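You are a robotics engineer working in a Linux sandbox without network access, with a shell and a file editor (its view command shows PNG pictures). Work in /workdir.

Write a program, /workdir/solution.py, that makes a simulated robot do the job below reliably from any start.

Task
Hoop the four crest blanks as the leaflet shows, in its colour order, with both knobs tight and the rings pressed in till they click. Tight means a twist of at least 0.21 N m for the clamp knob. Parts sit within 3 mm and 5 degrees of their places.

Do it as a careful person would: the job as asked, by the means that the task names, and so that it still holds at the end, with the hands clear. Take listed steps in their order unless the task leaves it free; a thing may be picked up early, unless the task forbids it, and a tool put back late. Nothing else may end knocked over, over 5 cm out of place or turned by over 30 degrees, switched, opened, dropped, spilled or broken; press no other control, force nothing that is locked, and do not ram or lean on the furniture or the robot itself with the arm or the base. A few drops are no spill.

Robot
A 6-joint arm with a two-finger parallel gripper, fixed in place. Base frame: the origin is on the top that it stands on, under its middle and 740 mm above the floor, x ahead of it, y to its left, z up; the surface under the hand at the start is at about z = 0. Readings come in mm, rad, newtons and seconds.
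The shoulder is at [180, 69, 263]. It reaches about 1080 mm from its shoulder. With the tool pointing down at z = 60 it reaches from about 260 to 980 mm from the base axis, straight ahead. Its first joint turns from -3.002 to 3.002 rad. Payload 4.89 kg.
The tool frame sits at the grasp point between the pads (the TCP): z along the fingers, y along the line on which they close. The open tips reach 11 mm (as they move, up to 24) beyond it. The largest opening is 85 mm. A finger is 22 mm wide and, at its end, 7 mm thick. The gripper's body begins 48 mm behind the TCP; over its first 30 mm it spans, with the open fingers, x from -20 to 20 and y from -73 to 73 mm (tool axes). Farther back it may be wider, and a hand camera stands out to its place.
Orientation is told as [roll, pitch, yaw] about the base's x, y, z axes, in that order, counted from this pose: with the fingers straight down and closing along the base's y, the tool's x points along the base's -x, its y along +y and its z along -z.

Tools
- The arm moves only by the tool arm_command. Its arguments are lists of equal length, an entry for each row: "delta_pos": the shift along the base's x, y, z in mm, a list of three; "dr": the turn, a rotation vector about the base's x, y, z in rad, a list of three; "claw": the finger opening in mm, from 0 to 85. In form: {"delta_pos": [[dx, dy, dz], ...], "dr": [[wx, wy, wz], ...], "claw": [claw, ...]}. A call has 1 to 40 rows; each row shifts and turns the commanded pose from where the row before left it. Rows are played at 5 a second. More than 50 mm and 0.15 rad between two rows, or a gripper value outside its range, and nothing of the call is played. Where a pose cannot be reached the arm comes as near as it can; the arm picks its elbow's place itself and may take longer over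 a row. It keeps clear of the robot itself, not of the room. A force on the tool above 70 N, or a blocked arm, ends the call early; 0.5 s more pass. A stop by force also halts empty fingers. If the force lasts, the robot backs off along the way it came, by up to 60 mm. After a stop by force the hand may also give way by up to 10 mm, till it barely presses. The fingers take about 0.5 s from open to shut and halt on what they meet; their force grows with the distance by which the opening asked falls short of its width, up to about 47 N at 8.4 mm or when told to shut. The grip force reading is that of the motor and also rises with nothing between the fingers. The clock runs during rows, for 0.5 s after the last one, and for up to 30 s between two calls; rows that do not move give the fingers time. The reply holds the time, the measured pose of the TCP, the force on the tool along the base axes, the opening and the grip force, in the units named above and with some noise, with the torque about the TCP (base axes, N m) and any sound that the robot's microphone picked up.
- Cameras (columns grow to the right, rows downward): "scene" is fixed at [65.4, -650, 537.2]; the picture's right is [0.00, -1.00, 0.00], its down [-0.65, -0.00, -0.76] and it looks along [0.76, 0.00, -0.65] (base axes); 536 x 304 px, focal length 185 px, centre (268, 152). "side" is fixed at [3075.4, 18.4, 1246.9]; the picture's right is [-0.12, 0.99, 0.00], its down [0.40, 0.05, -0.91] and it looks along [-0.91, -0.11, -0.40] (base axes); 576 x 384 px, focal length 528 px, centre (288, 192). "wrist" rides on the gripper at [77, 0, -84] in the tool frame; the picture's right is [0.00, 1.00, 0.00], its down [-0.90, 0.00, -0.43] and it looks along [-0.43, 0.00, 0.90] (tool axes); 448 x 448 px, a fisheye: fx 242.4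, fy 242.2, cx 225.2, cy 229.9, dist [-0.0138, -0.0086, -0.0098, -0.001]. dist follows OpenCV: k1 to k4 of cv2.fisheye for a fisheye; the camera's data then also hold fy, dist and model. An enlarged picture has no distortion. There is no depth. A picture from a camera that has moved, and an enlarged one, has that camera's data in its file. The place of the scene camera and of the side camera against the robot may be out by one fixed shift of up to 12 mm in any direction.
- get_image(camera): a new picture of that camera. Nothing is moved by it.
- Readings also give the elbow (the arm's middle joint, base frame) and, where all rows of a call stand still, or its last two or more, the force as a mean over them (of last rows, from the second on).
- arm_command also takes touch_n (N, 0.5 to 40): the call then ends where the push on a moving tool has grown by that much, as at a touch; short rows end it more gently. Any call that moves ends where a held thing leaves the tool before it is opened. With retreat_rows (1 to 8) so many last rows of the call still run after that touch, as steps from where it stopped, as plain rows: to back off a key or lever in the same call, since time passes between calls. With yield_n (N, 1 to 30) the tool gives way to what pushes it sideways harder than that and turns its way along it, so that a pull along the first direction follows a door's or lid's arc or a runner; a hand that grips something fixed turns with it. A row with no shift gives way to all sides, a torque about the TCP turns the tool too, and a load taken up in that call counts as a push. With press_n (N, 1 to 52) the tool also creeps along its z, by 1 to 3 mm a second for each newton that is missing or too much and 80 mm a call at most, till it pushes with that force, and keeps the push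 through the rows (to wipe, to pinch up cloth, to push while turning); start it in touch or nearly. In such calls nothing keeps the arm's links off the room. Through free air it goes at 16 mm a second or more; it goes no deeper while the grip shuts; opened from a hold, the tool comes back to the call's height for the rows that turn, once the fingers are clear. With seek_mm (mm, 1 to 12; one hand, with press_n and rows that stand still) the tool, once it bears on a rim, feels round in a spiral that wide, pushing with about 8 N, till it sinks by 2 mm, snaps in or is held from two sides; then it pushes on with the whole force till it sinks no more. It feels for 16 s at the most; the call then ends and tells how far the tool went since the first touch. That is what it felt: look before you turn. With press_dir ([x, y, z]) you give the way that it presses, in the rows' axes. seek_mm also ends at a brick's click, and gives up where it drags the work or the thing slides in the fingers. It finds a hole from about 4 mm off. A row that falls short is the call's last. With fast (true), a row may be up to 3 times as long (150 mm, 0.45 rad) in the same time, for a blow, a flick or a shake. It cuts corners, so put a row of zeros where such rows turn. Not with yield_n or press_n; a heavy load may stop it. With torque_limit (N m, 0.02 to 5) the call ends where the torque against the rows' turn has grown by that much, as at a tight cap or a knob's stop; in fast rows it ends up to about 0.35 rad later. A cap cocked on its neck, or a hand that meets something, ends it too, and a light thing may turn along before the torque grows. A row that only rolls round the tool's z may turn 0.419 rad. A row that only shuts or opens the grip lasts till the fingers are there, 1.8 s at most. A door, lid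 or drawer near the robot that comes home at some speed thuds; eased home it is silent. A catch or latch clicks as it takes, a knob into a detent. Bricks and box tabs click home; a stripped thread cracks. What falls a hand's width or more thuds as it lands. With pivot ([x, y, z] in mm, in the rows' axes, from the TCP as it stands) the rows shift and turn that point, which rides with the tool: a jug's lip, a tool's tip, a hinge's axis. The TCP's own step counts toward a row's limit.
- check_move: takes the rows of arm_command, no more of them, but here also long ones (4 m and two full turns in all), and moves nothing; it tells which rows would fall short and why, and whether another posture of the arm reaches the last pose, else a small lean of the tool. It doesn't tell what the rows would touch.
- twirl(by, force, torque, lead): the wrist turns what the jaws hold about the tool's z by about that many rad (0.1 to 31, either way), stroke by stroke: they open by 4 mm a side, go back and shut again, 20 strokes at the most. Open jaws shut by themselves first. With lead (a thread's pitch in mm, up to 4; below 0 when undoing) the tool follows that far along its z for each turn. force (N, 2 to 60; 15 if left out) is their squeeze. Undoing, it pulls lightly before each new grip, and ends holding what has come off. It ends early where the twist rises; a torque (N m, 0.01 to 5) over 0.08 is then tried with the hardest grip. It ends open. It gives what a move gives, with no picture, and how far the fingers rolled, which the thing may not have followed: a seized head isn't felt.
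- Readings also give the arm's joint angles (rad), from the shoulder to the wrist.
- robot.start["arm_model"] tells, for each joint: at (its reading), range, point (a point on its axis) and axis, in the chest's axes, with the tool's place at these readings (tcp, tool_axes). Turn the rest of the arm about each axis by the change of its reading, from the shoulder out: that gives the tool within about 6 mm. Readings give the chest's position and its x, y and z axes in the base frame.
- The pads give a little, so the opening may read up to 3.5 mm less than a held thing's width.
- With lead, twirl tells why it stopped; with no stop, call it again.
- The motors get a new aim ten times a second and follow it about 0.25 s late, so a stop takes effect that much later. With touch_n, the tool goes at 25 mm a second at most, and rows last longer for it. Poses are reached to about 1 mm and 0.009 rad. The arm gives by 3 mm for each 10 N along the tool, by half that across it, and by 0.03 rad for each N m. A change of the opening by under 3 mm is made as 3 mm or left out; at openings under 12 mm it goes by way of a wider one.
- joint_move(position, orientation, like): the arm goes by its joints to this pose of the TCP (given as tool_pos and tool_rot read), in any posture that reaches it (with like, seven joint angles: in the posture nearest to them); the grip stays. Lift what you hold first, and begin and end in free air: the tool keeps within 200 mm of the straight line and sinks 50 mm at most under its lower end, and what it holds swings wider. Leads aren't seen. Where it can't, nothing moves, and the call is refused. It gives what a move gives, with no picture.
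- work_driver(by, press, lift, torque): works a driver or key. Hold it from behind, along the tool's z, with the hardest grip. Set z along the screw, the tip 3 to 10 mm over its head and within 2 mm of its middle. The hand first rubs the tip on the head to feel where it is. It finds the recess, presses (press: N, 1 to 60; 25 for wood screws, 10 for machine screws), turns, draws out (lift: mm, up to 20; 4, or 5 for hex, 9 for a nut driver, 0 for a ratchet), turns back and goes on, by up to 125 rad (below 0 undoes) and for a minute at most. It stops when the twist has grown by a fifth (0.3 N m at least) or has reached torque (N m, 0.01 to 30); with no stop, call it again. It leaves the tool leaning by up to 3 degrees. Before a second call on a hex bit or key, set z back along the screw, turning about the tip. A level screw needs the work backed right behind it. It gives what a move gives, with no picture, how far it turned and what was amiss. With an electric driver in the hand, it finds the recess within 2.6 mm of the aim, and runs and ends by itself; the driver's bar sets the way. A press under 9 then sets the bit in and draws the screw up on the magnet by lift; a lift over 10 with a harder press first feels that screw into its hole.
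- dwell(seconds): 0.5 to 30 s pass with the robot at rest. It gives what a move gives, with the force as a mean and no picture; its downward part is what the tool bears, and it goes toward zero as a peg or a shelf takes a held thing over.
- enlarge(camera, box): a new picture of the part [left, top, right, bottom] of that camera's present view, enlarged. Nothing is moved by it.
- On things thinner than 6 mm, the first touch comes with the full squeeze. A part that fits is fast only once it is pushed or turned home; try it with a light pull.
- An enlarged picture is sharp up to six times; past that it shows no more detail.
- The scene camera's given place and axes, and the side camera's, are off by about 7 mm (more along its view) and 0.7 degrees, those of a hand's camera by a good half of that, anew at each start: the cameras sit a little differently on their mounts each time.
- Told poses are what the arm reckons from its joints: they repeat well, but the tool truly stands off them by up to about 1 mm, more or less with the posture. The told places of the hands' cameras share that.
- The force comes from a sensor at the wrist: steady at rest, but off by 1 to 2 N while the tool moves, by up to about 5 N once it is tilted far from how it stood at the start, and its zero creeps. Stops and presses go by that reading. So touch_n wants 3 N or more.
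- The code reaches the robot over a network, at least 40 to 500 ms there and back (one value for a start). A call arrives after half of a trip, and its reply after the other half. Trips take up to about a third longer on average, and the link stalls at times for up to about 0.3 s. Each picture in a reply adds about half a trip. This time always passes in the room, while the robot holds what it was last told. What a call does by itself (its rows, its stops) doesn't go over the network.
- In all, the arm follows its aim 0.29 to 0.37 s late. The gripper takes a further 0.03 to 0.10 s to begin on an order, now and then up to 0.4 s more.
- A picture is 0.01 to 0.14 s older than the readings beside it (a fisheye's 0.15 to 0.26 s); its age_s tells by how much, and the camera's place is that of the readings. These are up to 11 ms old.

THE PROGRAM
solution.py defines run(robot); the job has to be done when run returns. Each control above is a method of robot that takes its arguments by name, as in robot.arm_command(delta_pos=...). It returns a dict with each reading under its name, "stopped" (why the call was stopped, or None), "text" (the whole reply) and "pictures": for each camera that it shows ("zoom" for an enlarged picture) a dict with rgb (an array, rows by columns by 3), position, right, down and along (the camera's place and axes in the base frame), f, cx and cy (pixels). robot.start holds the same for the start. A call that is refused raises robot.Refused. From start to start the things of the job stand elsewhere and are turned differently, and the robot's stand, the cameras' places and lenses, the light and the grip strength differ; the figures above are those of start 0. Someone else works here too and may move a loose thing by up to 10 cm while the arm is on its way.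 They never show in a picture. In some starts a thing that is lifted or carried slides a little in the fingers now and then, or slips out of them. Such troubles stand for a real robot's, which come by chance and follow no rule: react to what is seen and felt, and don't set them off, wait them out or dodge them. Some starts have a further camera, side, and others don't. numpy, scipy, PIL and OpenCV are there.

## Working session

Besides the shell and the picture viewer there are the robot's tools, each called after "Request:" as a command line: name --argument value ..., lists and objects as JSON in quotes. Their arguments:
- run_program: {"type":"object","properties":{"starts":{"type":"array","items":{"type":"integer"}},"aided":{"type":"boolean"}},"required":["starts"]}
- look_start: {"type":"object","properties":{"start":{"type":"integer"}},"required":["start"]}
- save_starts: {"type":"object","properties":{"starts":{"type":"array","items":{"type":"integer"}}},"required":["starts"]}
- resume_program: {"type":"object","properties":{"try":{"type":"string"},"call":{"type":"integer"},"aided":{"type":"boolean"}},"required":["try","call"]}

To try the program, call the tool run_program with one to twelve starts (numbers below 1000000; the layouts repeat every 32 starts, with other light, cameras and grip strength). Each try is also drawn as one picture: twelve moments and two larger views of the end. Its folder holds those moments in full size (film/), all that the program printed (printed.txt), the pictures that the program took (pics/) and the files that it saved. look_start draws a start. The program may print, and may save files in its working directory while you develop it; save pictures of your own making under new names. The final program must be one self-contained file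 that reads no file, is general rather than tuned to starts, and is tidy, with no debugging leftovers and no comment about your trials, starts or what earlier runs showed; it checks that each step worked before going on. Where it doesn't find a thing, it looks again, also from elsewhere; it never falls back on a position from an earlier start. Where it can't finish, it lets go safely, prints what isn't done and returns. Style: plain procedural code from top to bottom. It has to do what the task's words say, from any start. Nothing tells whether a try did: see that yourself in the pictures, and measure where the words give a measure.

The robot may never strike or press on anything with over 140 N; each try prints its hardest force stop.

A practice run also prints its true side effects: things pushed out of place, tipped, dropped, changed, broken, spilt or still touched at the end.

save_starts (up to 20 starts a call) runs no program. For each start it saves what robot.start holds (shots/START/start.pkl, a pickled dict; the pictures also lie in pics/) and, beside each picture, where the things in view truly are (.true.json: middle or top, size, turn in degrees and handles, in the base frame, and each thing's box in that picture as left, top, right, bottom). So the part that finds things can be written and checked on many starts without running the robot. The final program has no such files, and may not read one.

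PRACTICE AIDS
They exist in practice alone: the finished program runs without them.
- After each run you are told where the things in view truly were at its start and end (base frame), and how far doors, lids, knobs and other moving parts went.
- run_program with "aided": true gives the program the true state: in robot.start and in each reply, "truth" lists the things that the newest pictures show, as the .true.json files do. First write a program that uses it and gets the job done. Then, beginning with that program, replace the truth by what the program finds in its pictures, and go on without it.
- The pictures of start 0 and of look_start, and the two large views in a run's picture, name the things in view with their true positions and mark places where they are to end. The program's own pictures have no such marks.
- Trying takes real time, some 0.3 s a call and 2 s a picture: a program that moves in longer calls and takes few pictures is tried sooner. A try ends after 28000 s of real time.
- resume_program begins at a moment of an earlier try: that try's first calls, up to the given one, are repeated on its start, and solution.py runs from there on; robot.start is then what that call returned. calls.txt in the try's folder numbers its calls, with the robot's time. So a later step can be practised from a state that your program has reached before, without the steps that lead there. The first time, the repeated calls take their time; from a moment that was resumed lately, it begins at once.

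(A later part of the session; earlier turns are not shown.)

```bash
cd /workdir && ls && wc -l src/*.py && cat mk.sh && cat src/a_head.py src/b_geom.py src/c_move.py
```

```text
__pycache__
calls.log
core.py
ds.py
ex1.py
ex2.py
ex3.py
ex4.py
ex5.py
he11.npy
lay.py
lg.sh
lib.py
log.txt
mk.sh
mont.py
off.py
pics
rep.sh
runs
shots
show.py
solution.py
src
start0
t1.py
t10.py
t11.py
t12.py
t13.py
t14.py
t15.py
t16.py
t17.py
t18.py
t19.py
t2.py
t3.py
t4.py
t5.py
t6.py
t7.py
t8.py
t9.py
v
viz.py
   53 src/a_head.py
   68 src/b_geom.py
  223 src/c_move.py
  104 src/d1_pic.py
  180 src/d2_fit.py
   65 src/e_survey.py
  100 src/f_parts.py
   49 src/g_leaflet.py
  252 src/h_grip.py
  243 src/i_steps.py
   21 src/z_dev0.py
   21 src/z_dev1.py
   60 src/z_run.py
   50 src/zz_dev.py
 1489 total
#!/bin/sh
# usage: mk.sh [resume point]
cat src/[a-y]*.py > core.py
cat core.py src/z_run.py src/zz_dev.py > solution.py
[ -n "$1" ] && sed -i "s#^_RESUME = None#_RESUME = '/workdir/$1'#" solution.py
python3 -m pyflakes solution.py 2>/dev/null; python3 -c "import ast;ast.parse(open('solution.py').read())"
"""Hoops four crest blanks: frame onto the plate, two knobs, backings, blanks in the leaflet's order, rings.

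Lengths are in mm and angles in rad. A pose is a pair (rotation matrix, position). The plate's and the
frame's own axes have x along them, y toward the fence and z up. A hand's yaw points from its camera to
its fingers.
"""
import contextlib
import itertools

import cv2
import numpy as np
from scipy import ndimage
from scipy.optimize import least_squares
from scipy.spatial.transform import Rotation

UP = np.array([0.0, 0.0, 1.0])
WRIST_LENGTH, WRIST_LINK, WRIST_NEAREST, ELBOW_BACK = 242.0, 100.0, 290.0, 30.0
FOREARM_ASIDE, CLEAR_HEIGHT = 127.0, 45.0
HAND_CORNERS = [(x, side * y, z) for x, y, z in ((20, 73, 40), (-20, 73, 40), (-105, 25, 70), (11, 40, -20), (-11, 40, -20))
                for side in (1, -1)]

PLATE_TOP, STUD_TOP, FENCE_TOP = 12.0, 25.0, 20.0
STUDS = [np.array([x, 12.0, 0.0]) for x in (-168.0, 168.0)]
SOCKETS = [np.array([x, 0.0, 0.0]) for x in (-102.0, -34.0, 34.0, 102.0)]
FRAME_THICK, COLLAR_TOP = 5.0, 15.0
FLOOR = PLATE_TOP + FRAME_THICK
POST_TOP, RING_TOP, KNOB_TOP = 19.0, 37.0, 39.0
KNOB_TORQUE, THREAD_PITCH = 0.3, 1.25
NUDGES = [np.zeros(3)] + [size * np.array(way) for size in (0.45, 0.9)
                          for way in ((1, 0, 0), (-1, 0, 0), (0, 1, 0), (0, -1, 0))]
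TRIES = 6
LEAFLET_LEAN, DRAWING_HEIGHT, LEAFLET_ROOM = np.radians(30), 59.0, 20.0

# Round parts. rests: the heights that one may lie at, the usual one first. Radii: circles are the edges on its top
# and rims those that show from afar; foot is the lower edge that shows, with its wall facing out (1) or in (-1);
# face is the band that has its colour. hold: how far under its top it is held, and how far up the fingers.
PARTS = {
    "knob": {"width": 31.5, "height": 22.0, "rests": (0.0, PLATE_TOP, FLOOR), "circles": (4.27, 15.62), "rims": (15.3,),
             "flutes": 1.05, "foot": (14.6, 1), "face": (6, 13), "hold": (6.0, 7.0), "claw": 20.0},
    "backing": {"width": 44.0, "height": 2.0, "rests": (POST_TOP, 0.0, 10.0), "circles": (22.0,), "rims": (22.0,),
                "flutes": 0, "foot": (22.0, 1), "face": (0, 19.5), "hold": (1.0, 3.5), "claw": 40.0},
    "blank": {"width": 44.0, "height": 3.0, "rests": (POST_TOP, 0.0, 10.0), "circles": (19.5, 21.9), "rims": (22.0,),
              "flutes": 0, "foot": (21.9, 1), "face": (0, 17), "hold": (1.5, 4.0), "claw": 40.0},
    "ring": {"width": 52.0, "height": 15.0, "rests": (0.0, PLATE_TOP), "circles": (18.2,), "rims": (18.2, 25.0),
             "flutes": 0, "foot": (18.3, -1), "face": (19.5, 23.5), "hold": (4.0, 4.0), "claw": 44.0},
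}

state = {}


class Trouble(Exception):
    """A step that can't be finished."""


# ---------------------------------------------------------------- geometry

def wrap(angle):
    return (angle + np.pi) % (2 * np.pi) - np.pi


def unit(vector):
    return vector / np.linalg.norm(vector, axis=-1, keepdims=True)


def turn(yaw):
    return Rotation.from_rotvec(UP * yaw).as_matrix()


def yaw_of(rotation):
    return np.arctan2(rotation[1, 0] - rotation[0, 1], rotation[0, 0] + rotation[1, 1])


def lean_of(rotation):
    """The rotation vector, in the turned axes, of the tilt that is left when the yaw is taken out."""
    return Rotation.from_matrix(turn(-yaw_of(rotation)) @ rotation).as_rotvec()


def leaning(yaw, angle):
    """A hand's rotation with the fingers pointing forward by this angle, and closing level."""
    return turn(yaw) @ Rotation.from_rotvec([0, -angle, 0]).as_matrix()


def tilt_of(rotation):
    return np.arccos(np.clip(rotation[2, 2], -1, 1))


def at_height(point, z):
    return np.array([point[0], point[1], z], float)


def gap(a, b):
    return np.hypot(a[0] - b[0], a[1] - b[1])


def outward(pose, points):
    return np.asarray(points, float) @ pose[0].T + pose[1]


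def inward(pose, points):
    return (np.asarray(points, float) - pose[1]) @ pose[0]


def relative(pose, other):
    """The other pose in this one's axes."""
    return pose[0].T @ other[0], inward(pose, other[1])


def carried(pose, other):
    """The pose in the room of one that is given in this one's axes."""
    return pose[0] @ other[0], outward(pose, other[1])


def grid(xs, ys, z):
    x, y = np.meshgrid(xs, ys)
    return np.stack([x, y, np.full(x.shape, float(z))], -1)


def tip_reach(opening):
    """How far the finger tips stand beyond the TCP."""
    return np.sqrt(57.0 ** 2 - (opening / 2 - 5) ** 2) - 32.9


# ---------------------------------------------------------------- moving

def call(control, **arguments):
    try:
        return getattr(state["robot"], control)(**arguments)
    except state["robot"].Refused as refusal:
        raise Trouble(refusal) from refusal


def read_arm(model):
    """Takes the place of the first joint and the arm's measures from the robot's own model."""
    points = np.array(model["point"], float)
    local = (points - points[0]) @ turn(model["at"][0])
    state["pivot"] = points[0]
    state["aside"] = local[6, 1]
    state["links"] = [np.linalg.norm((local[b] - local[a])[[0, 2]]) for a, b in ((2, 3), (3, 4))]
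    state["shoulder"] = state["now"]["chest position"][2]


def hand():
    return Rotation.from_euler("xyz", state["now"]["tool_rot"]).as_matrix(), np.array(state["now"]["tool_pos"], float)


def heading(point):
    """The first joint's angle that puts the hand over this point."""
    x, y = (point - state["pivot"])[:2]
    return np.arctan2(y, x) - np.arcsin(min(1.0, state["aside"] / np.hypot(x, y)))


def farthest(z):
    """How far from the first joint the hand gets at this height, pointing down."""
    above = z + WRIST_LENGTH - state["shoulder"]
    return np.hypot(np.sqrt((sum(state["links"]) - 8) ** 2 - above ** 2) + WRIST_LINK, state["aside"])


def nearest(z):
    """How near it may come at this height without the elbow going back toward the wall."""
    upper, fore = state["links"]
    under_elbow = min(fore, state["shoulder"] + upper - z - WRIST_LENGTH)
    return max(WRIST_NEAREST, np.hypot(np.sqrt(fore ** 2 - under_elbow ** 2) + WRIST_LINK - ELBOW_BACK, state["aside"]))


def between(point, least, most):
    """The point, moved toward or away from the first joint until its distance lies between these."""
    away = at_height(point - state["pivot"], 0)
    return at_height(state["pivot"] + unit(away) * np.clip(np.linalg.norm(away), least, most), point[2])


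def within_reach(point):
    return between(point, nearest(point[2]) + 10, farthest(point[2]) - 15)


def reachable(position, rotation):
    wrist = position + WRIST_LENGTH * rotation[:, 2]
    most = farthest(wrist[2] - WRIST_LENGTH) - WRIST_LINK * (1 - rotation[2, 2]) - 6
    return WRIST_NEAREST < gap(wrist, state["pivot"]) < most and abs(wrap(yaw_of(rotation) - heading(wrist))) < 2.65


def leaflet_room(points):
    """How far these points are from the leaflet; below zero under its slope."""
    x, y, z = np.moveaxis(inward(state["leaflet"], points), -1, 0)
    sin, cos = np.sin(LEAFLET_LEAN), np.cos(LEAFLET_LEAN)
    beyond = np.stack([np.abs(x) - 212, z * sin - y * cos, y * sin + z * cos - 306])
    return np.linalg.norm(np.maximum(beyond, 0), axis=0) + np.minimum(beyond.max(0), 0)


def arm_room(position, rotation):
    """How far the arm's links and the hand's corners stay from the leaflet with the hand at this pose."""
    wrist = position + WRIST_LENGTH * rotation[:, 2]
    aside = turn(heading(wrist))[:, 1]
    knuckle = wrist - WRIST_LINK * unit(np.cross(aside, rotation[:, 2]))
    shoulder = at_height(state["pivot"], state["shoulder"]) + state["aside"] * aside
    (upper, fore), span = state["links"], np.linalg.norm(knuckle - shoulder)
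    bend = np.arccos(min(1.0, (upper ** 2 + span ** 2 - fore ** 2) / (2 * upper * span)))
    elbow = shoulder + upper * Rotation.from_rotvec(-bend * aside).apply(unit(knuckle - shoulder))
    chain = np.c_[[shoulder + 24 * aside, shoulder, elbow, elbow - FOREARM_ASIDE * aside, knuckle - (FOREARM_ASIDE + 20) * aside,
                   knuckle, wrist, position + 100 * rotation[:, 2]], [55, 50, 52, 45, 40, 40, 40, 40]]
    balls = np.linspace(chain[:-1], chain[1:], 20)
    corners = outward((rotation, position), HAND_CORNERS)
    return min((leaflet_room(balls[..., :3]) - balls[..., 3]).min(), leaflet_room(corners).min())


def play(shifts, turns, **options):
    """Plays rows and keeps track of the commanded pose; after a stop that is the measured one."""
    for first in range(0, len(shifts), 40):
        shift, spin = np.array(shifts[first:first + 40], float), np.array(turns[first:first + 40], float)
        reply = call("arm_command", delta_pos=shift.tolist(), dr=spin.tolist(), claw=[float(state["claw"])] * len(shift),
                     **options)
        state["now"] = reply
        rotation, position = state["aim"]
        for step in spin:
            rotation = Rotation.from_rotvec(step).as_matrix() @ rotation
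        state["aim"] = rotation, position + shift.sum(0)
        if reply["stopped"] or "press_n" in options or "out of reach" in reply["text"]:
            state["aim"] = hand()
            break
    return reply


def rows_through(poses, step, turn_step):
    """The shifts and turns that lead round the base through these poses, the way that the last joint allows."""
    joints = state["now"]["joint angles"]
    facing, wound = joints[0], joints[0] - joints[6]
    yaw_from = wound + wrap(yaw_of(state["aim"][0]) - wound)
    shifts, turns = [], []
    for (start_rotation, start), (rotation, position) in zip([state["aim"]] + poses, poses):
        facing += wrap(heading(position + WRIST_LENGTH * rotation[:, 2]) - facing)
        yaw_to = facing + wrap(yaw_of(rotation) - facing)
        lean_from, lean_to = lean_of(start_rotation), lean_of(rotation)
        a, b = (complex(*(point - state["pivot"])[:2]) for point in (start, position))
        length = np.linalg.norm([abs(b) - abs(a), np.angle(b / a) * max(abs(a), abs(b)), position[2] - start[2]])
        angle = abs(yaw_to - yaw_from) + np.linalg.norm(lean_to - lean_from)
        parts = np.linspace(0, 1, int(max(1, np.ceil(length / step), np.ceil(angle / turn_step))) + 1)
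        places = (abs(a) + parts * (abs(b) - abs(a))) * np.exp(1j * (np.angle(a) + parts * np.angle(b / a)))
        rotations = (Rotation.from_rotvec(np.outer(yaw_from + parts * (yaw_to - yaw_from), UP))
                     * Rotation.from_rotvec(lean_from + np.outer(parts, lean_to - lean_from)))
        shifts.append(np.diff(np.stack([places.real, places.imag, parts * (position[2] - start[2])], 1), axis=0))
        turns.append((rotations[1:] * rotations[:-1].inv()).as_rotvec())
        yaw_from = yaw_to
    return np.vstack(shifts), np.vstack(turns)


def move(position, rotation=None, step=45.0, **options):
    """Moves to the pose. With no options, it lets the arm settle there and takes a stop for trouble."""
    rows = rows_through([(state["aim"][0] if rotation is None else rotation, position)], step, 0.14)
    reply = play(*(np.vstack([part, np.zeros((0 if options else 2, 3))]) for part in rows), **options)
    if not options:
        if reply["stopped"] and state["held"] is None and "left the tool" in reply["stopped"]:
            return move(position, rotation, step)
        if reply["stopped"]:
            raise Trouble(reply["stopped"])
        askew, off = relative(state["aim"], hand())
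        if np.abs(off).max() > 1.2 or Rotation.from_matrix(askew).magnitude() > 0.015:
            state["aim"] = hand()
    return reply


def go(position, rotation=None):
    """A move that has to arrive."""
    rotation = state["aim"][0] if rotation is None else rotation
    for _ in range(3):
        move(position, rotation)
        askew, off = relative((rotation, position), hand())
        if np.linalg.norm(off) < 2.2 and Rotation.from_matrix(askew).magnitude() < 0.02:
            return
    raise Trouble("the hand did not get to " + str(np.round(position)))


def settle(position, rotation):
    """Goes to the pose as closely as the arm's steps of a millimetre allow."""
    go(position, rotation)
    short = (position - hand()[1]) * [1, 1, 0]
    if np.abs(short).max() > 0.7:
        move(state["aim"][1] + np.round(0.8 * short))


def feel_down(z, step, force):
    """Lowers the hand to this height at most. Tells whether it touched something."""
    stopped = move(at_height(state["aim"][1], z), step=step, touch_n=force)["stopped"]
    if stopped and "force" not in stopped:
        raise Trouble(stopped)
    return bool(stopped)


def rise(z):
    if state["aim"][1][2] < z - 0.5:
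        move(at_height(state["aim"][1], z))


def clear_level():
    """The height of the TCP at which the hand and what it holds pass over everything on the table."""
    if state["held"] is None:
        return CLEAR_HEIGHT + 30
    return CLEAR_HEIGHT + state["held"]["below"]


def open_space(point):
    """The nearest place that is well clear of the leaflet and of both ends of the arm's reach."""
    if state["plate"] is not None:
        point = outward(state["plate"], np.minimum(inward(state["plate"], point), [np.inf, 60, np.inf]))
    return between(point, 390, 870)


def route(position, rotation):
    """The poses that lead over the things on the table to this one; the hand turns only in open space."""
    start_rotation, start = state["aim"]
    start = at_height(start, max(start[2], clear_level()))
    poses = [(start_rotation, start)]
    if gap(start, position) > 30 or Rotation.from_matrix(rotation @ start_rotation.T).magnitude() > 0.2:
        poses += [(start_rotation, open_space(start)), (rotation, open_space(position))]
    return poses + [(rotation, position)]


def travel(position, rotation):
    for way_rotation, way_point in route(position, rotation)[:-1]:
        if min(np.linalg.norm(way_point - point) for point in (state["aim"][1], position)) > 3:
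            move(way_point, way_rotation)
    go(position, rotation)


def can_reach(position, rotation):
    """Asks the arm whether it can travel to above this pose and go down to it, with a little to spare."""
    position = position + 4 * unit(position - open_space(position) + 1e-6 * UP)
    shifts, turns = rows_through(route(at_height(position, clear_level()), rotation) + [(rotation, position)], 150, 0.45)
    return "fall short" not in call("check_move", delta_pos=shifts.tolist(), dr=turns.tolist(),
                                    claw=[state["claw"]] * len(shifts))["text"]


def stand_at(point, rotation):
    """Goes to the nearest place in reach to look from; it leaves the table by way of open space."""
    point = within_reach(point)
    if state["aim"][1][2] < 150:
        rise(clear_level())
        way_point = open_space(state["aim"][1])
        if gap(way_point, state["aim"][1]) > 3:
            move(way_point)
    move(point, rotation)


def set_claw(opening):
    state["claw"] = opening
    return play(np.zeros((3, 3)), np.zeros((3, 3)))
```

```bash
cd /workdir && cat src/d1_pic.py src/d2_fit.py src/e_survey.py
```

```text
# ---------------------------------------------------------------- pictures

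def corrected(picture, mount):
    """The picture with the camera's place and axes set right by the error of its mount."""
    axes = np.array([picture["right"], picture["down"], picture["along"]], float)
    view = dict(picture)
    view["eye"] = np.asarray(picture["position"], float) + mount[:3] @ axes
    view["axes"] = Rotation.from_rotvec(-mount[3:]).as_matrix() @ axes
    return view


def project(view, points):
    x, y, z = np.moveaxis((points - view["eye"]) @ view["axes"].T, -1, 0)
    if view.get("dist") is None:
        z = np.maximum(z, 1e-3)
        return np.stack([view["cx"] + view["f"] * x / z, view["cy"] + view["f"] * y / z], -1)
    side = np.hypot(x, y) + 1e-9
    angle = np.minimum(np.arctan2(side, z), 1.3)
    bent = angle * (1 + sum(k * angle ** (2 * i + 2) for i, k in enumerate(view["dist"]))) / side
    return np.stack([view["cx"] + view["f"] * x * bent, view["cy"] + view["fy"] * y * bent], -1)


def behind_hand(view, points):
    """Which of these points the gripper hides from its own camera."""
    eye = inward(view["hand"], view["eye"])
    ray = inward(view["hand"], points) - eye
    half, tip = view["opening"] / 2, -tip_reach(view["opening"])
    boxes = [((-21, -75, 51), (21, 75, 83))]
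    for side in (1, -1):
        for x, inner, outer, low, high in ((12, half - 0.3, half + 8, tip - 0.5, tip + 40),
                                           (14, half + 4, half + 18, tip + 24, 30),
                                           (20, half - 1, 75, tip + 42, 40), (20, half / 2 + 2, 75, 38, 51)):
            boxes.append(((-x, min(side * inner, side * outer), low), (x, max(side * inner, side * outer), high)))
    hidden = np.zeros(ray.shape[:-1], bool)
    ray = np.where(np.abs(ray) < 1e-6, 1e-6, ray)
    for low, high in boxes:
        a, b = (np.array(low) - eye) / ray, (np.array(high) - eye) / ray
        enter, leave = np.minimum(a, b).max(-1), np.maximum(a, b).min(-1)
        hidden |= (enter < leave) & (enter < 1) & (leave > 0)
    return hidden


def in_sight(view, points):
    pixels = project(view, points)
    rows, columns = view["rgb"].shape[:2]
    inside = (pixels > 1).all(-1) & (pixels[..., 0] < columns - 2) & (pixels[..., 1] < rows - 2)
    if view.get("dist") is not None:
        inside &= np.hypot(pixels[..., 0] - view["cx"], pixels[..., 1] - view["cy"]) < 0.97 * view["f"]
    return inside & ~behind_hand(view, points)


def colours(view, points):
    """The picture's colours at a two-dimensional array of points in the room."""
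    pixels = project(view, points).astype(np.float32)
    return cv2.remap(view["rgb"].astype(np.float32), pixels[..., 0], pixels[..., 1], cv2.INTER_LINEAR,
                     borderMode=cv2.BORDER_REPLICATE)


def seen_at(eye, point, z):
    """The point at this height that lies behind or before the given one for the eye."""
    return point + (eye - point) * (z - point[..., 2:]) / (eye[2] - point[..., 2:])


def as_view(picture):
    view = corrected(picture, state["mount"])
    view["hand"], view["opening"] = hand(), state["now"]["width"]
    return view


def wide_view():
    return as_view(call("get_image", camera="wrist")["pictures"]["wrist"])


def close_view(point, radius):
    """An enlarged picture of the ball of this radius about the point."""
    rotation, position = hand()
    lens = dict(state["lens"], eye=position + rotation @ state["lens"]["eye"], axes=state["lens"]["axes"] @ rotation.T)
    middle = project(lens, point)
    half = np.clip(lens["f"] * radius / np.linalg.norm(point - lens["eye"]), 37, 150)
    middle = np.clip(middle, half, np.array(lens["rgb"].shape[1::-1]) - half - 1)
    box = [int(round(v)) for v in (*(middle - half), *(middle + half))]
    return as_view(call("enlarge", camera="wrist", box=box)["pictures"]["zoom"])


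def redness(rgb):
    return (rgb[..., 0] - 2 * rgb[..., 1] + rgb[..., 2] - 2 * np.maximum(rgb[..., 2] - rgb[..., 1], 0)) / (rgb.mean(-1) + 20)


def greenness(rgb):
    return (rgb[..., 1] - np.maximum(rgb[..., 0], rgb[..., 2])) / (rgb.mean(-1) + 20)


def bars(mask, points, least):
    """The blobs of a mask over a grid of points, each as (middle, direction, length, width, its points)."""
    count, labels = cv2.connectedComponents(mask.astype(np.uint8))
    found = []
    for index in np.flatnonzero(np.bincount(labels.ravel(), minlength=count)[1:] >= least) + 1:
        spots = points[labels == index]
        axes = np.linalg.svd(spots - spots.mean(0), full_matrices=False)[2][:2]
        low, high = np.percentile((spots - spots.mean(0)) @ axes.T, [0.5, 99.5], axis=0)
        found.append((spots.mean(0) + (low + high) / 2 @ axes, axes[0], *(high - low), spots))
    return found


# ---------------------------------------------------------------- fitting outlines

def arc(middle, radius, count, start=0.0, end=2 * np.pi):
    angles = start + (np.arange(count) + 0.5) * (end - start) / count
    normals = np.stack([np.cos(angles), np.sin(angles), np.zeros(count)], 1)
    return np.asarray(middle, float) + radius * normals, normals


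def line(start, end, normal, count):
    return np.linspace(start, end, count), np.tile(np.asarray(normal, float), (count, 1))


def joined(pieces):
    return tuple(np.concatenate(part) for part in zip(*pieces))


def silhouette(points, normals, eye, depth, rounding):
    """Where a wall with these top edges and rounded corners ends for the eye; walls seen at a graze are left out."""
    facing = (unit(eye - points) * normals).sum(-1)
    cores = points - rounding * normals - np.outer(np.where(facing > 0, depth - rounding, rounding), UP)
    aside = unit(np.cross(np.cross(UP, normals), eye - cores))
    clear = (facing < 0.02) | (facing > 0.2)
    return (cores + rounding * aside)[clear], normals[clear]


def fluted(radius, z, depth):
    """A circle with eight flutes of this depth."""
    points, normals = arc([0, 0, z], radius, int(30 + 2 * radius))
    points -= normals * depth * np.abs(np.sin(4 * np.arctan2(normals[:, 1:2], normals[:, :1])))
    return points, unit(np.cross(np.roll(points, -1, 0) - np.roll(points, 1, 0), UP))


def round_outline(kind):
    """The outline of a round part about the middle of its top, as a function of the eye's place."""
    part = PARTS[kind]
    top = [fluted(radius, 0, part["flutes"] * (radius > 10)) for radius in part["circles"]]
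    points, normals = fluted(part["foot"][0], -part["height"], part["flutes"])

    def outline(eye):
        shown = part["foot"][1] * (unit(eye - points) * normals).sum(-1) > 0.2
        return joined(top + [(points[shown], normals[shown])])
    return outline


def past_collars(pieces, eye):
    """The pieces of the frame's outline, less what its collars hide from the eye."""
    points, normals = joined(pieces)
    free = np.ones(len(points), bool)
    for z in np.linspace(FRAME_THICK, COLLAR_TOP + 1, 9):
        for socket in SOCKETS:
            x, y = np.abs(seen_at(eye, points, z) - socket)[:, :2].T
            free &= ~((np.abs(np.hypot(x, y) - 24.3) < 2.7) & (x > 11))
    return points[free], normals[free]


def window_outline(eye):
    """Where the frame's green ends in its four windows, about the middle of its underside."""
    circles = [arc(socket + UP * FRAME_THICK, 17.2, 60) for socket in SOCKETS]
    return past_collars([silhouette(points, -normals, eye, FRAME_THICK, 0.0) for points, normals in circles], eye)


def frame_outline(eye):
    sides = [line([-183, y, FRAME_THICK], [183, y, FRAME_THICK], [0, np.sign(y), 0], 120) for y in (-29, 29)]
    sides += [line([x, -26, FRAME_THICK], [x, 26, FRAME_THICK], [np.sign(x), 0, 0], 24) for x in (-186, 186)]
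    return joined([past_collars([silhouette(*side, eye, FRAME_THICK, 0.0) for side in sides], eye), window_outline(eye)])


def fence_outline(eye):
    pieces = [line([-127, y, FENCE_TOP], [127, y, FENCE_TOP], [0, y - 35, 0], 100) for y in (30, 40)]
    pieces += [line([x, 32, FENCE_TOP], [x, 38, FENCE_TOP], [x, 0, 0], 12) for x in (-130, 130)]
    points, normals = joined(pieces)
    return silhouette(points, unit(normals), eye, FENCE_TOP - PLATE_TOP, 2.1)


def find_edges(view, pose, outline, reach, tint):
    """Looks across the outline for edges: where the tint ends or, with no tint, where the colour changes.

    Gives the outline's points and directions, the pixels' rays in the camera's axes, and how many points
    were in sight.
    """
    points, normals = outline(inward(pose, view["eye"]))
    shown = in_sight(view, outward(pose, points + normals * reach)) & in_sight(view, outward(pose, points - normals * reach))
    points, normals = points[shown], normals[shown]
    if not len(points):
        return points, normals, normals, 0
    pixel = np.linalg.norm(outward(pose, points.mean(0)) - view["eye"]) / view["f"]
    step = pixel / 2
    margin = 5
    offsets = np.arange(-np.ceil(reach / step) - margin, np.ceil(reach / step) + margin + 1) * step
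    rgb = colours(view, outward(pose, points[:, None] + normals[:, None] * offsets[:, None]))
    if tint is None:
        slope = np.linalg.norm(ndimage.gaussian_filter1d(np.log(rgb + 25), 1.6, axis=1, order=1), axis=-1)
    else:
        slope = -ndimage.gaussian_filter1d(tint(rgb), 1.6, axis=1, order=1)
    peaks = (slope >= np.roll(slope, 1, 1)) & (slope > np.roll(slope, -1, 1)) & (np.abs(offsets) <= reach + step)
    best = (slope * peaks * np.exp(-0.5 * (offsets / reach) ** 2))[:, 1:-1].argmax(1) + 1
    before, top, after = (slope[np.arange(len(best)), best + k] for k in (-1, 0, 1))
    found = peaks[np.arange(len(best)), best] & (top > 0.012)
    offset = offsets[best] + step * 0.5 * (before - after) / np.minimum(before - 2 * top + after, -1e-9)
    rays = unit(outward(pose, points + normals * offset[:, None]) - view["eye"]) @ view["axes"].T
    return points[found], np.cross(UP, normals[found]), rays[found], len(points)


def misses(view, pose, edges):
    """How far each ray passes by its piece of the outline."""
    points, tangents, rays, _ = edges
    return ((outward(pose, points) - view["eye"]) * unit(np.cross(rays @ view["axes"], tangents @ pose[0].T))).sum(1)


def shifted(pose, change):
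    """The pose after a shift and a turn, both in its own axes."""
    return pose[0] @ Rotation.from_rotvec(change[3:]).as_matrix(), pose[1] + pose[0] @ change[:3]


def fit(views, pose, outline, free, reaches, tint=None):
    """Fits the free ones of the pose's six measures. Gives the pose and the share of the outline that matches."""
    free = list(free)
    scale = np.array([1, 1, 1, 0.02, 0.02, 0.02])[free]
    share = 0.0
    for reach in reaches:
        edges = [find_edges(view, pose, outline, reach, tint) for view in views]
        if sum(len(edge[0]) for edge in edges) < 15:
            return pose, 0.0

        def moved(values):
            change = np.zeros(6)
            change[free] = values * scale
            return shifted(pose, change)

        def residuals(values):
            trial = moved(values)
            return np.concatenate([misses(view, trial, edge) for view, edge in zip(views, edges)] + [0.03 * values])

        result = least_squares(residuals, np.zeros(len(free)), loss="cauchy", f_scale=reach / 4, max_nfev=25)
        pose = moved(result.x)
        share = (np.abs(result.fun[:-len(free)]) < 0.4 * reach).sum() / sum(edge[3] for edge in edges)
    return pose, share


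def contrast(view, pose, outline):
    """How sharply the colour changes right across the outline, from 0 to 1."""
    points, normals = outline(inward(pose, view["eye"]))
    across = outward(pose, points[:, None] + normals[:, None] * np.array([[-0.35], [0.35]]))
    inner, outer = np.moveaxis(np.log(colours(view, across) + 25), 1, 0)
    change = np.linalg.norm(outer - inner, axis=-1)[in_sight(view, across).all(1)]
    return (change / (change + 0.15)).sum() / (len(change) + 1)


def edge_field(rgb, blur, floor):
    """Edges as complex numbers: the angle is twice that of the edge's normal, the size tends to 1."""
    rise_y, rise_x = np.gradient(cv2.GaussianBlur(np.log(rgb + 25), (0, 0), blur), axis=(0, 1))
    rise = rise_x + 1j * rise_y
    strength = np.sqrt((np.abs(rise) ** 2).sum(-1)) + 1e-9
    return (rise ** 2).sum(-1) / strength / (strength + floor)


def match(field, points, normals, step):
    """For each cell of the field, how well an outline about it lies along the edges."""
    half = int(np.abs(points[:, :2]).max() / step) + 2
    kernel = np.zeros((2 * half + 1, 2 * half + 1), complex)
    cells = np.round(points[:, :2] / step).astype(int) + half
    np.add.at(kernel, (cells[:, 1], cells[:, 0]), (normals[:, 0] + 1j * normals[:, 1]) ** 2 / len(points))
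    return sum(cv2.filter2D(np.float32(a), -1, np.float32(b), borderType=cv2.BORDER_CONSTANT)
               for a, b in ((field.real, kernel.real), (field.imag, kernel.imag)))


def spot(view, pose, outline, span, step=0.4):
    """Slides the outline on a level, up to span either way. Gives the best pose and its score."""
    points, normals = outline(inward(pose, view["eye"]))
    points, further = (seen_at(view["eye"], outward(pose, points + along * np.cross(UP, normals)), pose[1][2]) - pose[1]
                       for along in (0, 0.1))
    size = np.ceil((span + np.abs(points).max()) / step)
    plane = grid(np.arange(-size, size + 1) * step, np.arange(-size, size + 1) * step, 0)
    room = plane + pose[1]
    seen = cv2.resize(np.uint8(in_sight(view, room[::4, ::4])), room.shape[1::-1], interpolation=cv2.INTER_NEAREST)
    scores = match(edge_field(colours(view, room), 1.0, 0.04) * seen, points, unit(np.cross(further - points, UP)), step)
    scores[np.abs(plane).max(-1) > span] = -1
    best = np.unravel_index(scores.argmax(), scores.shape)
    return (pose[0], room[best]), float(scores[best])

# ---------------------------------------------------------------- finding the plate

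def plate_in(view):
    """The plate's pose from its red fence and the pale face beside it, or None."""
    steps = np.arange(-640, 641, 2.0)
    points = grid(steps + view["eye"][0], steps + view["eye"][1], FENCE_TOP - 2)
    seen = in_sight(view, points)
    for middle, along, length, width, _ in bars((redness(colours(view, points)) > 0.3) & seen, points, 150):
        if not (240 < length < 280 and width < 24):
            continue
        poses, paleness = [], []
        for sign in (1, -1):
            rotation = turn(np.arctan2(sign * along[1], sign * along[0]))
            poses.append((rotation, at_height(middle - rotation[:, 1] * 35, 0)))
            face = outward(poses[-1], grid(np.arange(-175, 176, 5), np.arange(-32, 19, 5), PLATE_TOP))
            shown = colours(view, face).min(-1)[in_sight(view, face)]
            paleness.append(np.percentile(shown, 20) if len(shown) > 300 else np.nan)
        if max(paleness) > 140 and abs(paleness[0] - paleness[1]) > 25:
            return poses[int(np.argmax(paleness))]
    return None


def find_plate():
    """Looks down from above the place where the hand began, turning it, and then from a little aside."""
    for aside, z in ((0, 400), (0, 480), (0.25, 400), (-0.25, 400)):
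        point = at_height(state["pivot"] + turn(aside) @ (state["home"] - state["pivot"]), z)
        for swing in (0, 2.1, -2.1):
            stand_at(point, turn(heading(within_reach(point)) + swing))
            plate = plate_in(wide_view())
            if plate is not None:
                return plate
    raise Trouble("the plate with the red fence was not found")


def calibrate():
    """Views the fence's ends from several sides, and fits the plate's pose and the error of the camera's mount."""
    plate = state["plate"]
    near, far = sorted(outward(plate, [[-130, 35, FENCE_TOP], [130, 35, FENCE_TOP]]), key=lambda end: gap(end, state["pivot"]))
    views = []
    for ends, swing in (([near, far], 2.3), ([near, far], -0.8), ([far], -2.3), ([far], 0.8), ([near], 2.3), ([near], -0.8)):
        middle = np.mean(ends, 0)
        rotation = turn(heading(middle) + swing)
        move(within_reach(at_height(middle + 45 * rotation[:, 0], 170) if len(ends) == 2 else at_height(middle, 75)), rotation)
        views += [close_view(end, 50) for end in ends]
    scale = np.array([4, 4, 4, 0.01, 0.01, 0.01, 1, 1, 0.01])

    def trial(values):
        values = values * scale
        return [corrected(view, values[:6]) for view in views], shifted(plate, np.r_[values[6:8], 0, 0, 0, values[8]])

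    def residuals(values):
        seen, pose = trial(values)
        return np.concatenate([misses(view, pose, edge) for view, edge in zip(seen, edges)] + [0.2 * values[:6]])

    values = np.zeros(9)
    for reach in (16, 8, 4, 2, 1, 1):
        seen, pose = trial(values)
        edges = [find_edges(view, pose, fence_outline, reach, redness) for view in seen]
        result = least_squares(residuals, values, loss="cauchy", f_scale=reach / 3)
        values = result.x
    share = (np.abs(result.fun[:-6]) < 0.4).sum() / (1 + sum(edge[3] for edge in edges))
    print("calibrate", share, values * scale * [1, 1, 1, 1e3, 1e3, 1e3, 1, 1, 1e3], np.median(np.abs(result.fun)))  #DEV
    state["mount"], state["plate"] = (values * scale)[:6], trial(values)[1]
    return share > 0.6
```

```bash
cd /workdir && cat src/f_parts.py src/g_leaflet.py
```

```text
# ---------------------------------------------------------------- finding the parts

def hue_of(rgb):
    """A colour's direction on the colour wheel, as long as the colour is strong."""
    return (rgb @ np.exp(2j * np.pi * np.arange(3) / 3)) / (rgb.mean(-1) + 20)


def chart(views, z, rims, step=1.25):
    """Lays the views over one level plane. Gives its points, how well the rims fit about each, and its colours."""
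    points = outward(state["plate"], grid(np.arange(-620, 620, step), np.arange(-400, 400, step), z))
    outline = joined([arc([0, 0, 0], radius, 64) for radius in rims])
    total, scores, paint = 1e-9, 0.0, 0.0
    for view in views:
        coarse = points[::4, ::4]
        steep = cv2.resize(unit(view["eye"] - coarse)[..., 2], points.shape[1::-1])
        seen = cv2.resize(np.float32(in_sight(view, coarse)), points.shape[1::-1])
        weight = (cv2.blur(seen, (int(2 * max(rims) / step),) * 2) * steep) ** 4 * seen
        rgb = colours(view, points)
        scores = scores + weight * match(edge_field(rgb, 0.8, 0.03) * seen, *outline, step)
        paint = paint + weight[..., None] * rgb
        total = total + weight
    return points, scores / (total + 0.01), paint / total[..., None] / state["white"]


def looks_like(kind, distances, paint):
    """The colour of a part's face, from the colours at these distances from its middle; None if it is no such part."""
    inner, outer = PARTS[kind]["face"]
    face = paint[(distances >= inner) & (distances < outer)]
    colour = np.median(face, 0)
    hue, bright = hue_of(colour), colour.mean()
    if kind == "blank":
        fits = abs(hue) > 0.22 and np.abs(np.angle(hue / state["order"])).min() < 0.35
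    elif kind == "backing":
        dim, lit = np.percentile(face.mean(-1), [10, 90])
        fits = np.percentile(np.abs(hue_of(face)), 90) < 0.18 and dim > max(95, 0.52 * lit)
    elif kind == "ring":
        fits = abs(hue) < 0.15 and bright > 90
    else:
        fits = abs(hue) < 0.15 and paint[distances < 3].mean(-1).min() < 0.65 * bright
    return colour if fits else None


def peaks_of(scores, least):
    return map(tuple, np.argwhere((scores == ndimage.maximum_filter(scores, 17)) & (scores > least)))


def sightings(views, kind):
    """Where parts of this kind seem to lie in the views, the likeliest first."""
    part, found = PARTS[kind], []
    for rest in part["rests"]:
        points, scores, paint = chart(views, rest + part["height"], part["rims"])
        for cell in peaks_of(scores, 0.33):
            near = tuple(slice(max(0, i - 24), i + 25) for i in cell)
            colour = looks_like(kind, np.linalg.norm(points[near] - points[cell], axis=-1), paint[near])
            if colour is not None and leaflet_room(points[cell]) > 10 and gap(points[cell], state["pivot"]) > 170:
                found.append({"kind": kind, "top": points[cell], "colour": colour,
                              "score": scores[cell] + 0.05 * (rest == part["rests"][0])})
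    found.sort(key=lambda sighting: -sighting["score"])
    return [sighting for index, sighting in enumerate(found)
            if all(gap(sighting["top"], other["top"]) > 25 for other in found[:index])]


def look_over_table():
    """Wide pictures of the whole work place, each time from other stations."""
    plate = state["plate"]
    shift = np.array([(0, 0, 0), (70, 30, -30), (-70, -30, 30), (0, 60, 0)][state["looks"] % 4])
    state["looks"] += 1
    near_end = np.sign(inward(plate, state["pivot"])[0])
    views = []
    state["claw"] = 85.0
    for x, y, facing in ((-170, 0, -1), (170, 0, -1), (290, -10, 1), (0, -10, 1), (-290, -10, 1)):
        stand_at(outward(plate, [x * near_end, y, 260] + shift), turn(yaw_of(plate[0]) + facing * np.pi / 2))
        views.append(wide_view())
    return views


def take_stock(views):
    """Notes the loose parts, the frame, and whatever else stands in a finger's way."""
    found = [sighting for kind in PARTS for sighting in sightings(views, kind)]
    outdone = [any(other["score"] > sighting["score"] and gap(other["top"], sighting["top"]) < 15 for other in found)
               for sighting in found]
    state["loose"] = [dict(sighting, score=sighting["score"] - 0.25 * beaten) for sighting, beaten in zip(found, outdone)]
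    points, _, paint = chart(views, 12, (10,), 2.0)
    state["clutter"] = points[np.abs(hue_of(paint)) > 0.25]
    state["frame"] = None
    for middle, along, length, width, _ in bars(greenness(paint) > 0.12, points, 2000):
        if 345 < length < 405 and 45 < width < 90:
            state["frame"] = turn(np.arctan2(along[1], along[0])), middle
    for kind in PARTS:  #DEV
        print("stock", kind, *[f"{s['top'].round()}{s['score']:.2f}" for s in state["loose"] if s["kind"] == kind])  #DEV
    print("stock frame", state["frame"] and state["frame"][1])  #DEV


def table_colour(views):
    """The light's colour cast, from the grey table before the plate."""
    points = outward(state["plate"], grid(np.arange(-300, 300, 5), np.arange(-220, -50, 5), 0))
    rgb = np.concatenate([colours(view, points)[in_sight(view, points)] for view in views]) + 1
    return np.clip(np.median(rgb / rgb.mean(-1, keepdims=True), 0), 0.85, 1.15)


# ---------------------------------------------------------------- reading the leaflet

def drawings_in(view, middle, size):
    """The leaflet's drawings of the whole frame about this point, as poses on its face with their lengths."""
    points = outward((state["plate"][0], at_height(middle, 0)),
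                     grid(np.arange(-size, size, 0.5), np.arange(-size, size, 0.5), DRAWING_HEIGHT))
    green = np.uint8((greenness(colours(view, points) / state["white"]) > 0.1) & in_sight(view, points))
    green = cv2.morphologyEx(green, cv2.MORPH_CLOSE, np.ones((3, 25), np.uint8))
    found = []
    for centre, along, length, width, _ in bars(green, points, 600):
        if 62 < length < 100 and width < 20 and abs(along @ state["plate"][0][:, 0]) > 0.94:
            along = along * np.sign(along @ state["plate"][0][:, 0])
            found.append(((turn(np.arctan2(along[1], along[0])), centre), length))
    return sorted(found, key=lambda drawing: -inward(state["plate"], drawing[0][1])[0])


def order_in(view, pose, length):
    """The hues of a drawing's four blanks, in the order of the sockets, or None if it is not the view from above."""
    face = pose[0] @ Rotation.from_rotvec([np.pi / 2 - LEAFLET_LEAN, 0, 0]).as_matrix(), pose[1]
    scale = length / 372
    patch = grid(np.linspace(-8, 8, 7), np.linspace(-8, 8, 7), 0)
    hues = np.array([hue_of(np.median(colours(view, outward(face, (patch + socket) * scale)), (0, 1)) / state["white"])
                     for socket in SOCKETS])
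    red = [redness(colours(view, outward(face, grid(np.linspace(-110, 110, 40), side * np.arange(28, 50), 0) * scale))
                   / state["white"]).max(0) for side in (1, -1)]
    above, below = (np.percentile(side, 15) for side in red)
    apart = min(abs(np.angle(a / b)) for a, b in itertools.combinations(hues, 2))
    print("drawing", inward(state["plate"], pose[1]), round(length), np.angle(hues), np.abs(hues), round(above, 2), round(below, 2), round(apart, 2))  #DEV
    if np.abs(hues).min() < 0.15 or apart < 0.35 or abs(above - below) < 0.25:
        return None
    return hues if above > below else hues[::-1]


def read_leaflet():
    """Finds the view from above on the leaflet behind the fence, and takes the colour order and the leaflet's place."""
    plate = state["plate"]
    for x, y, z in ((100, 20, 260), (-60, 20, 260), (220, 20, 260), (100, 70, 330), (100, -20, 200), (-200, 20, 260)):
        stand_at(outward(plate, [x, y, z]), turn(yaw_of(plate[0]) + np.pi / 2))
        middle = outward(plate, [x + 30, y + 190, DRAWING_HEIGHT])
        for pose, _ in drawings_in(close_view(middle, 130), middle, 230):
            view = close_view(pose[1], 55)
            for pose, length in drawings_in(view, pose[1], 55):
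                state["order"] = order_in(view, pose, length)
                if state["order"] is not None:
                    state["leaflet"] = pose[0], outward(pose, [-153, -DRAWING_HEIGHT * np.tan(LEAFLET_LEAN), -DRAWING_HEIGHT])
                    return
    raise Trouble("the colour order could not be read from the leaflet")
```

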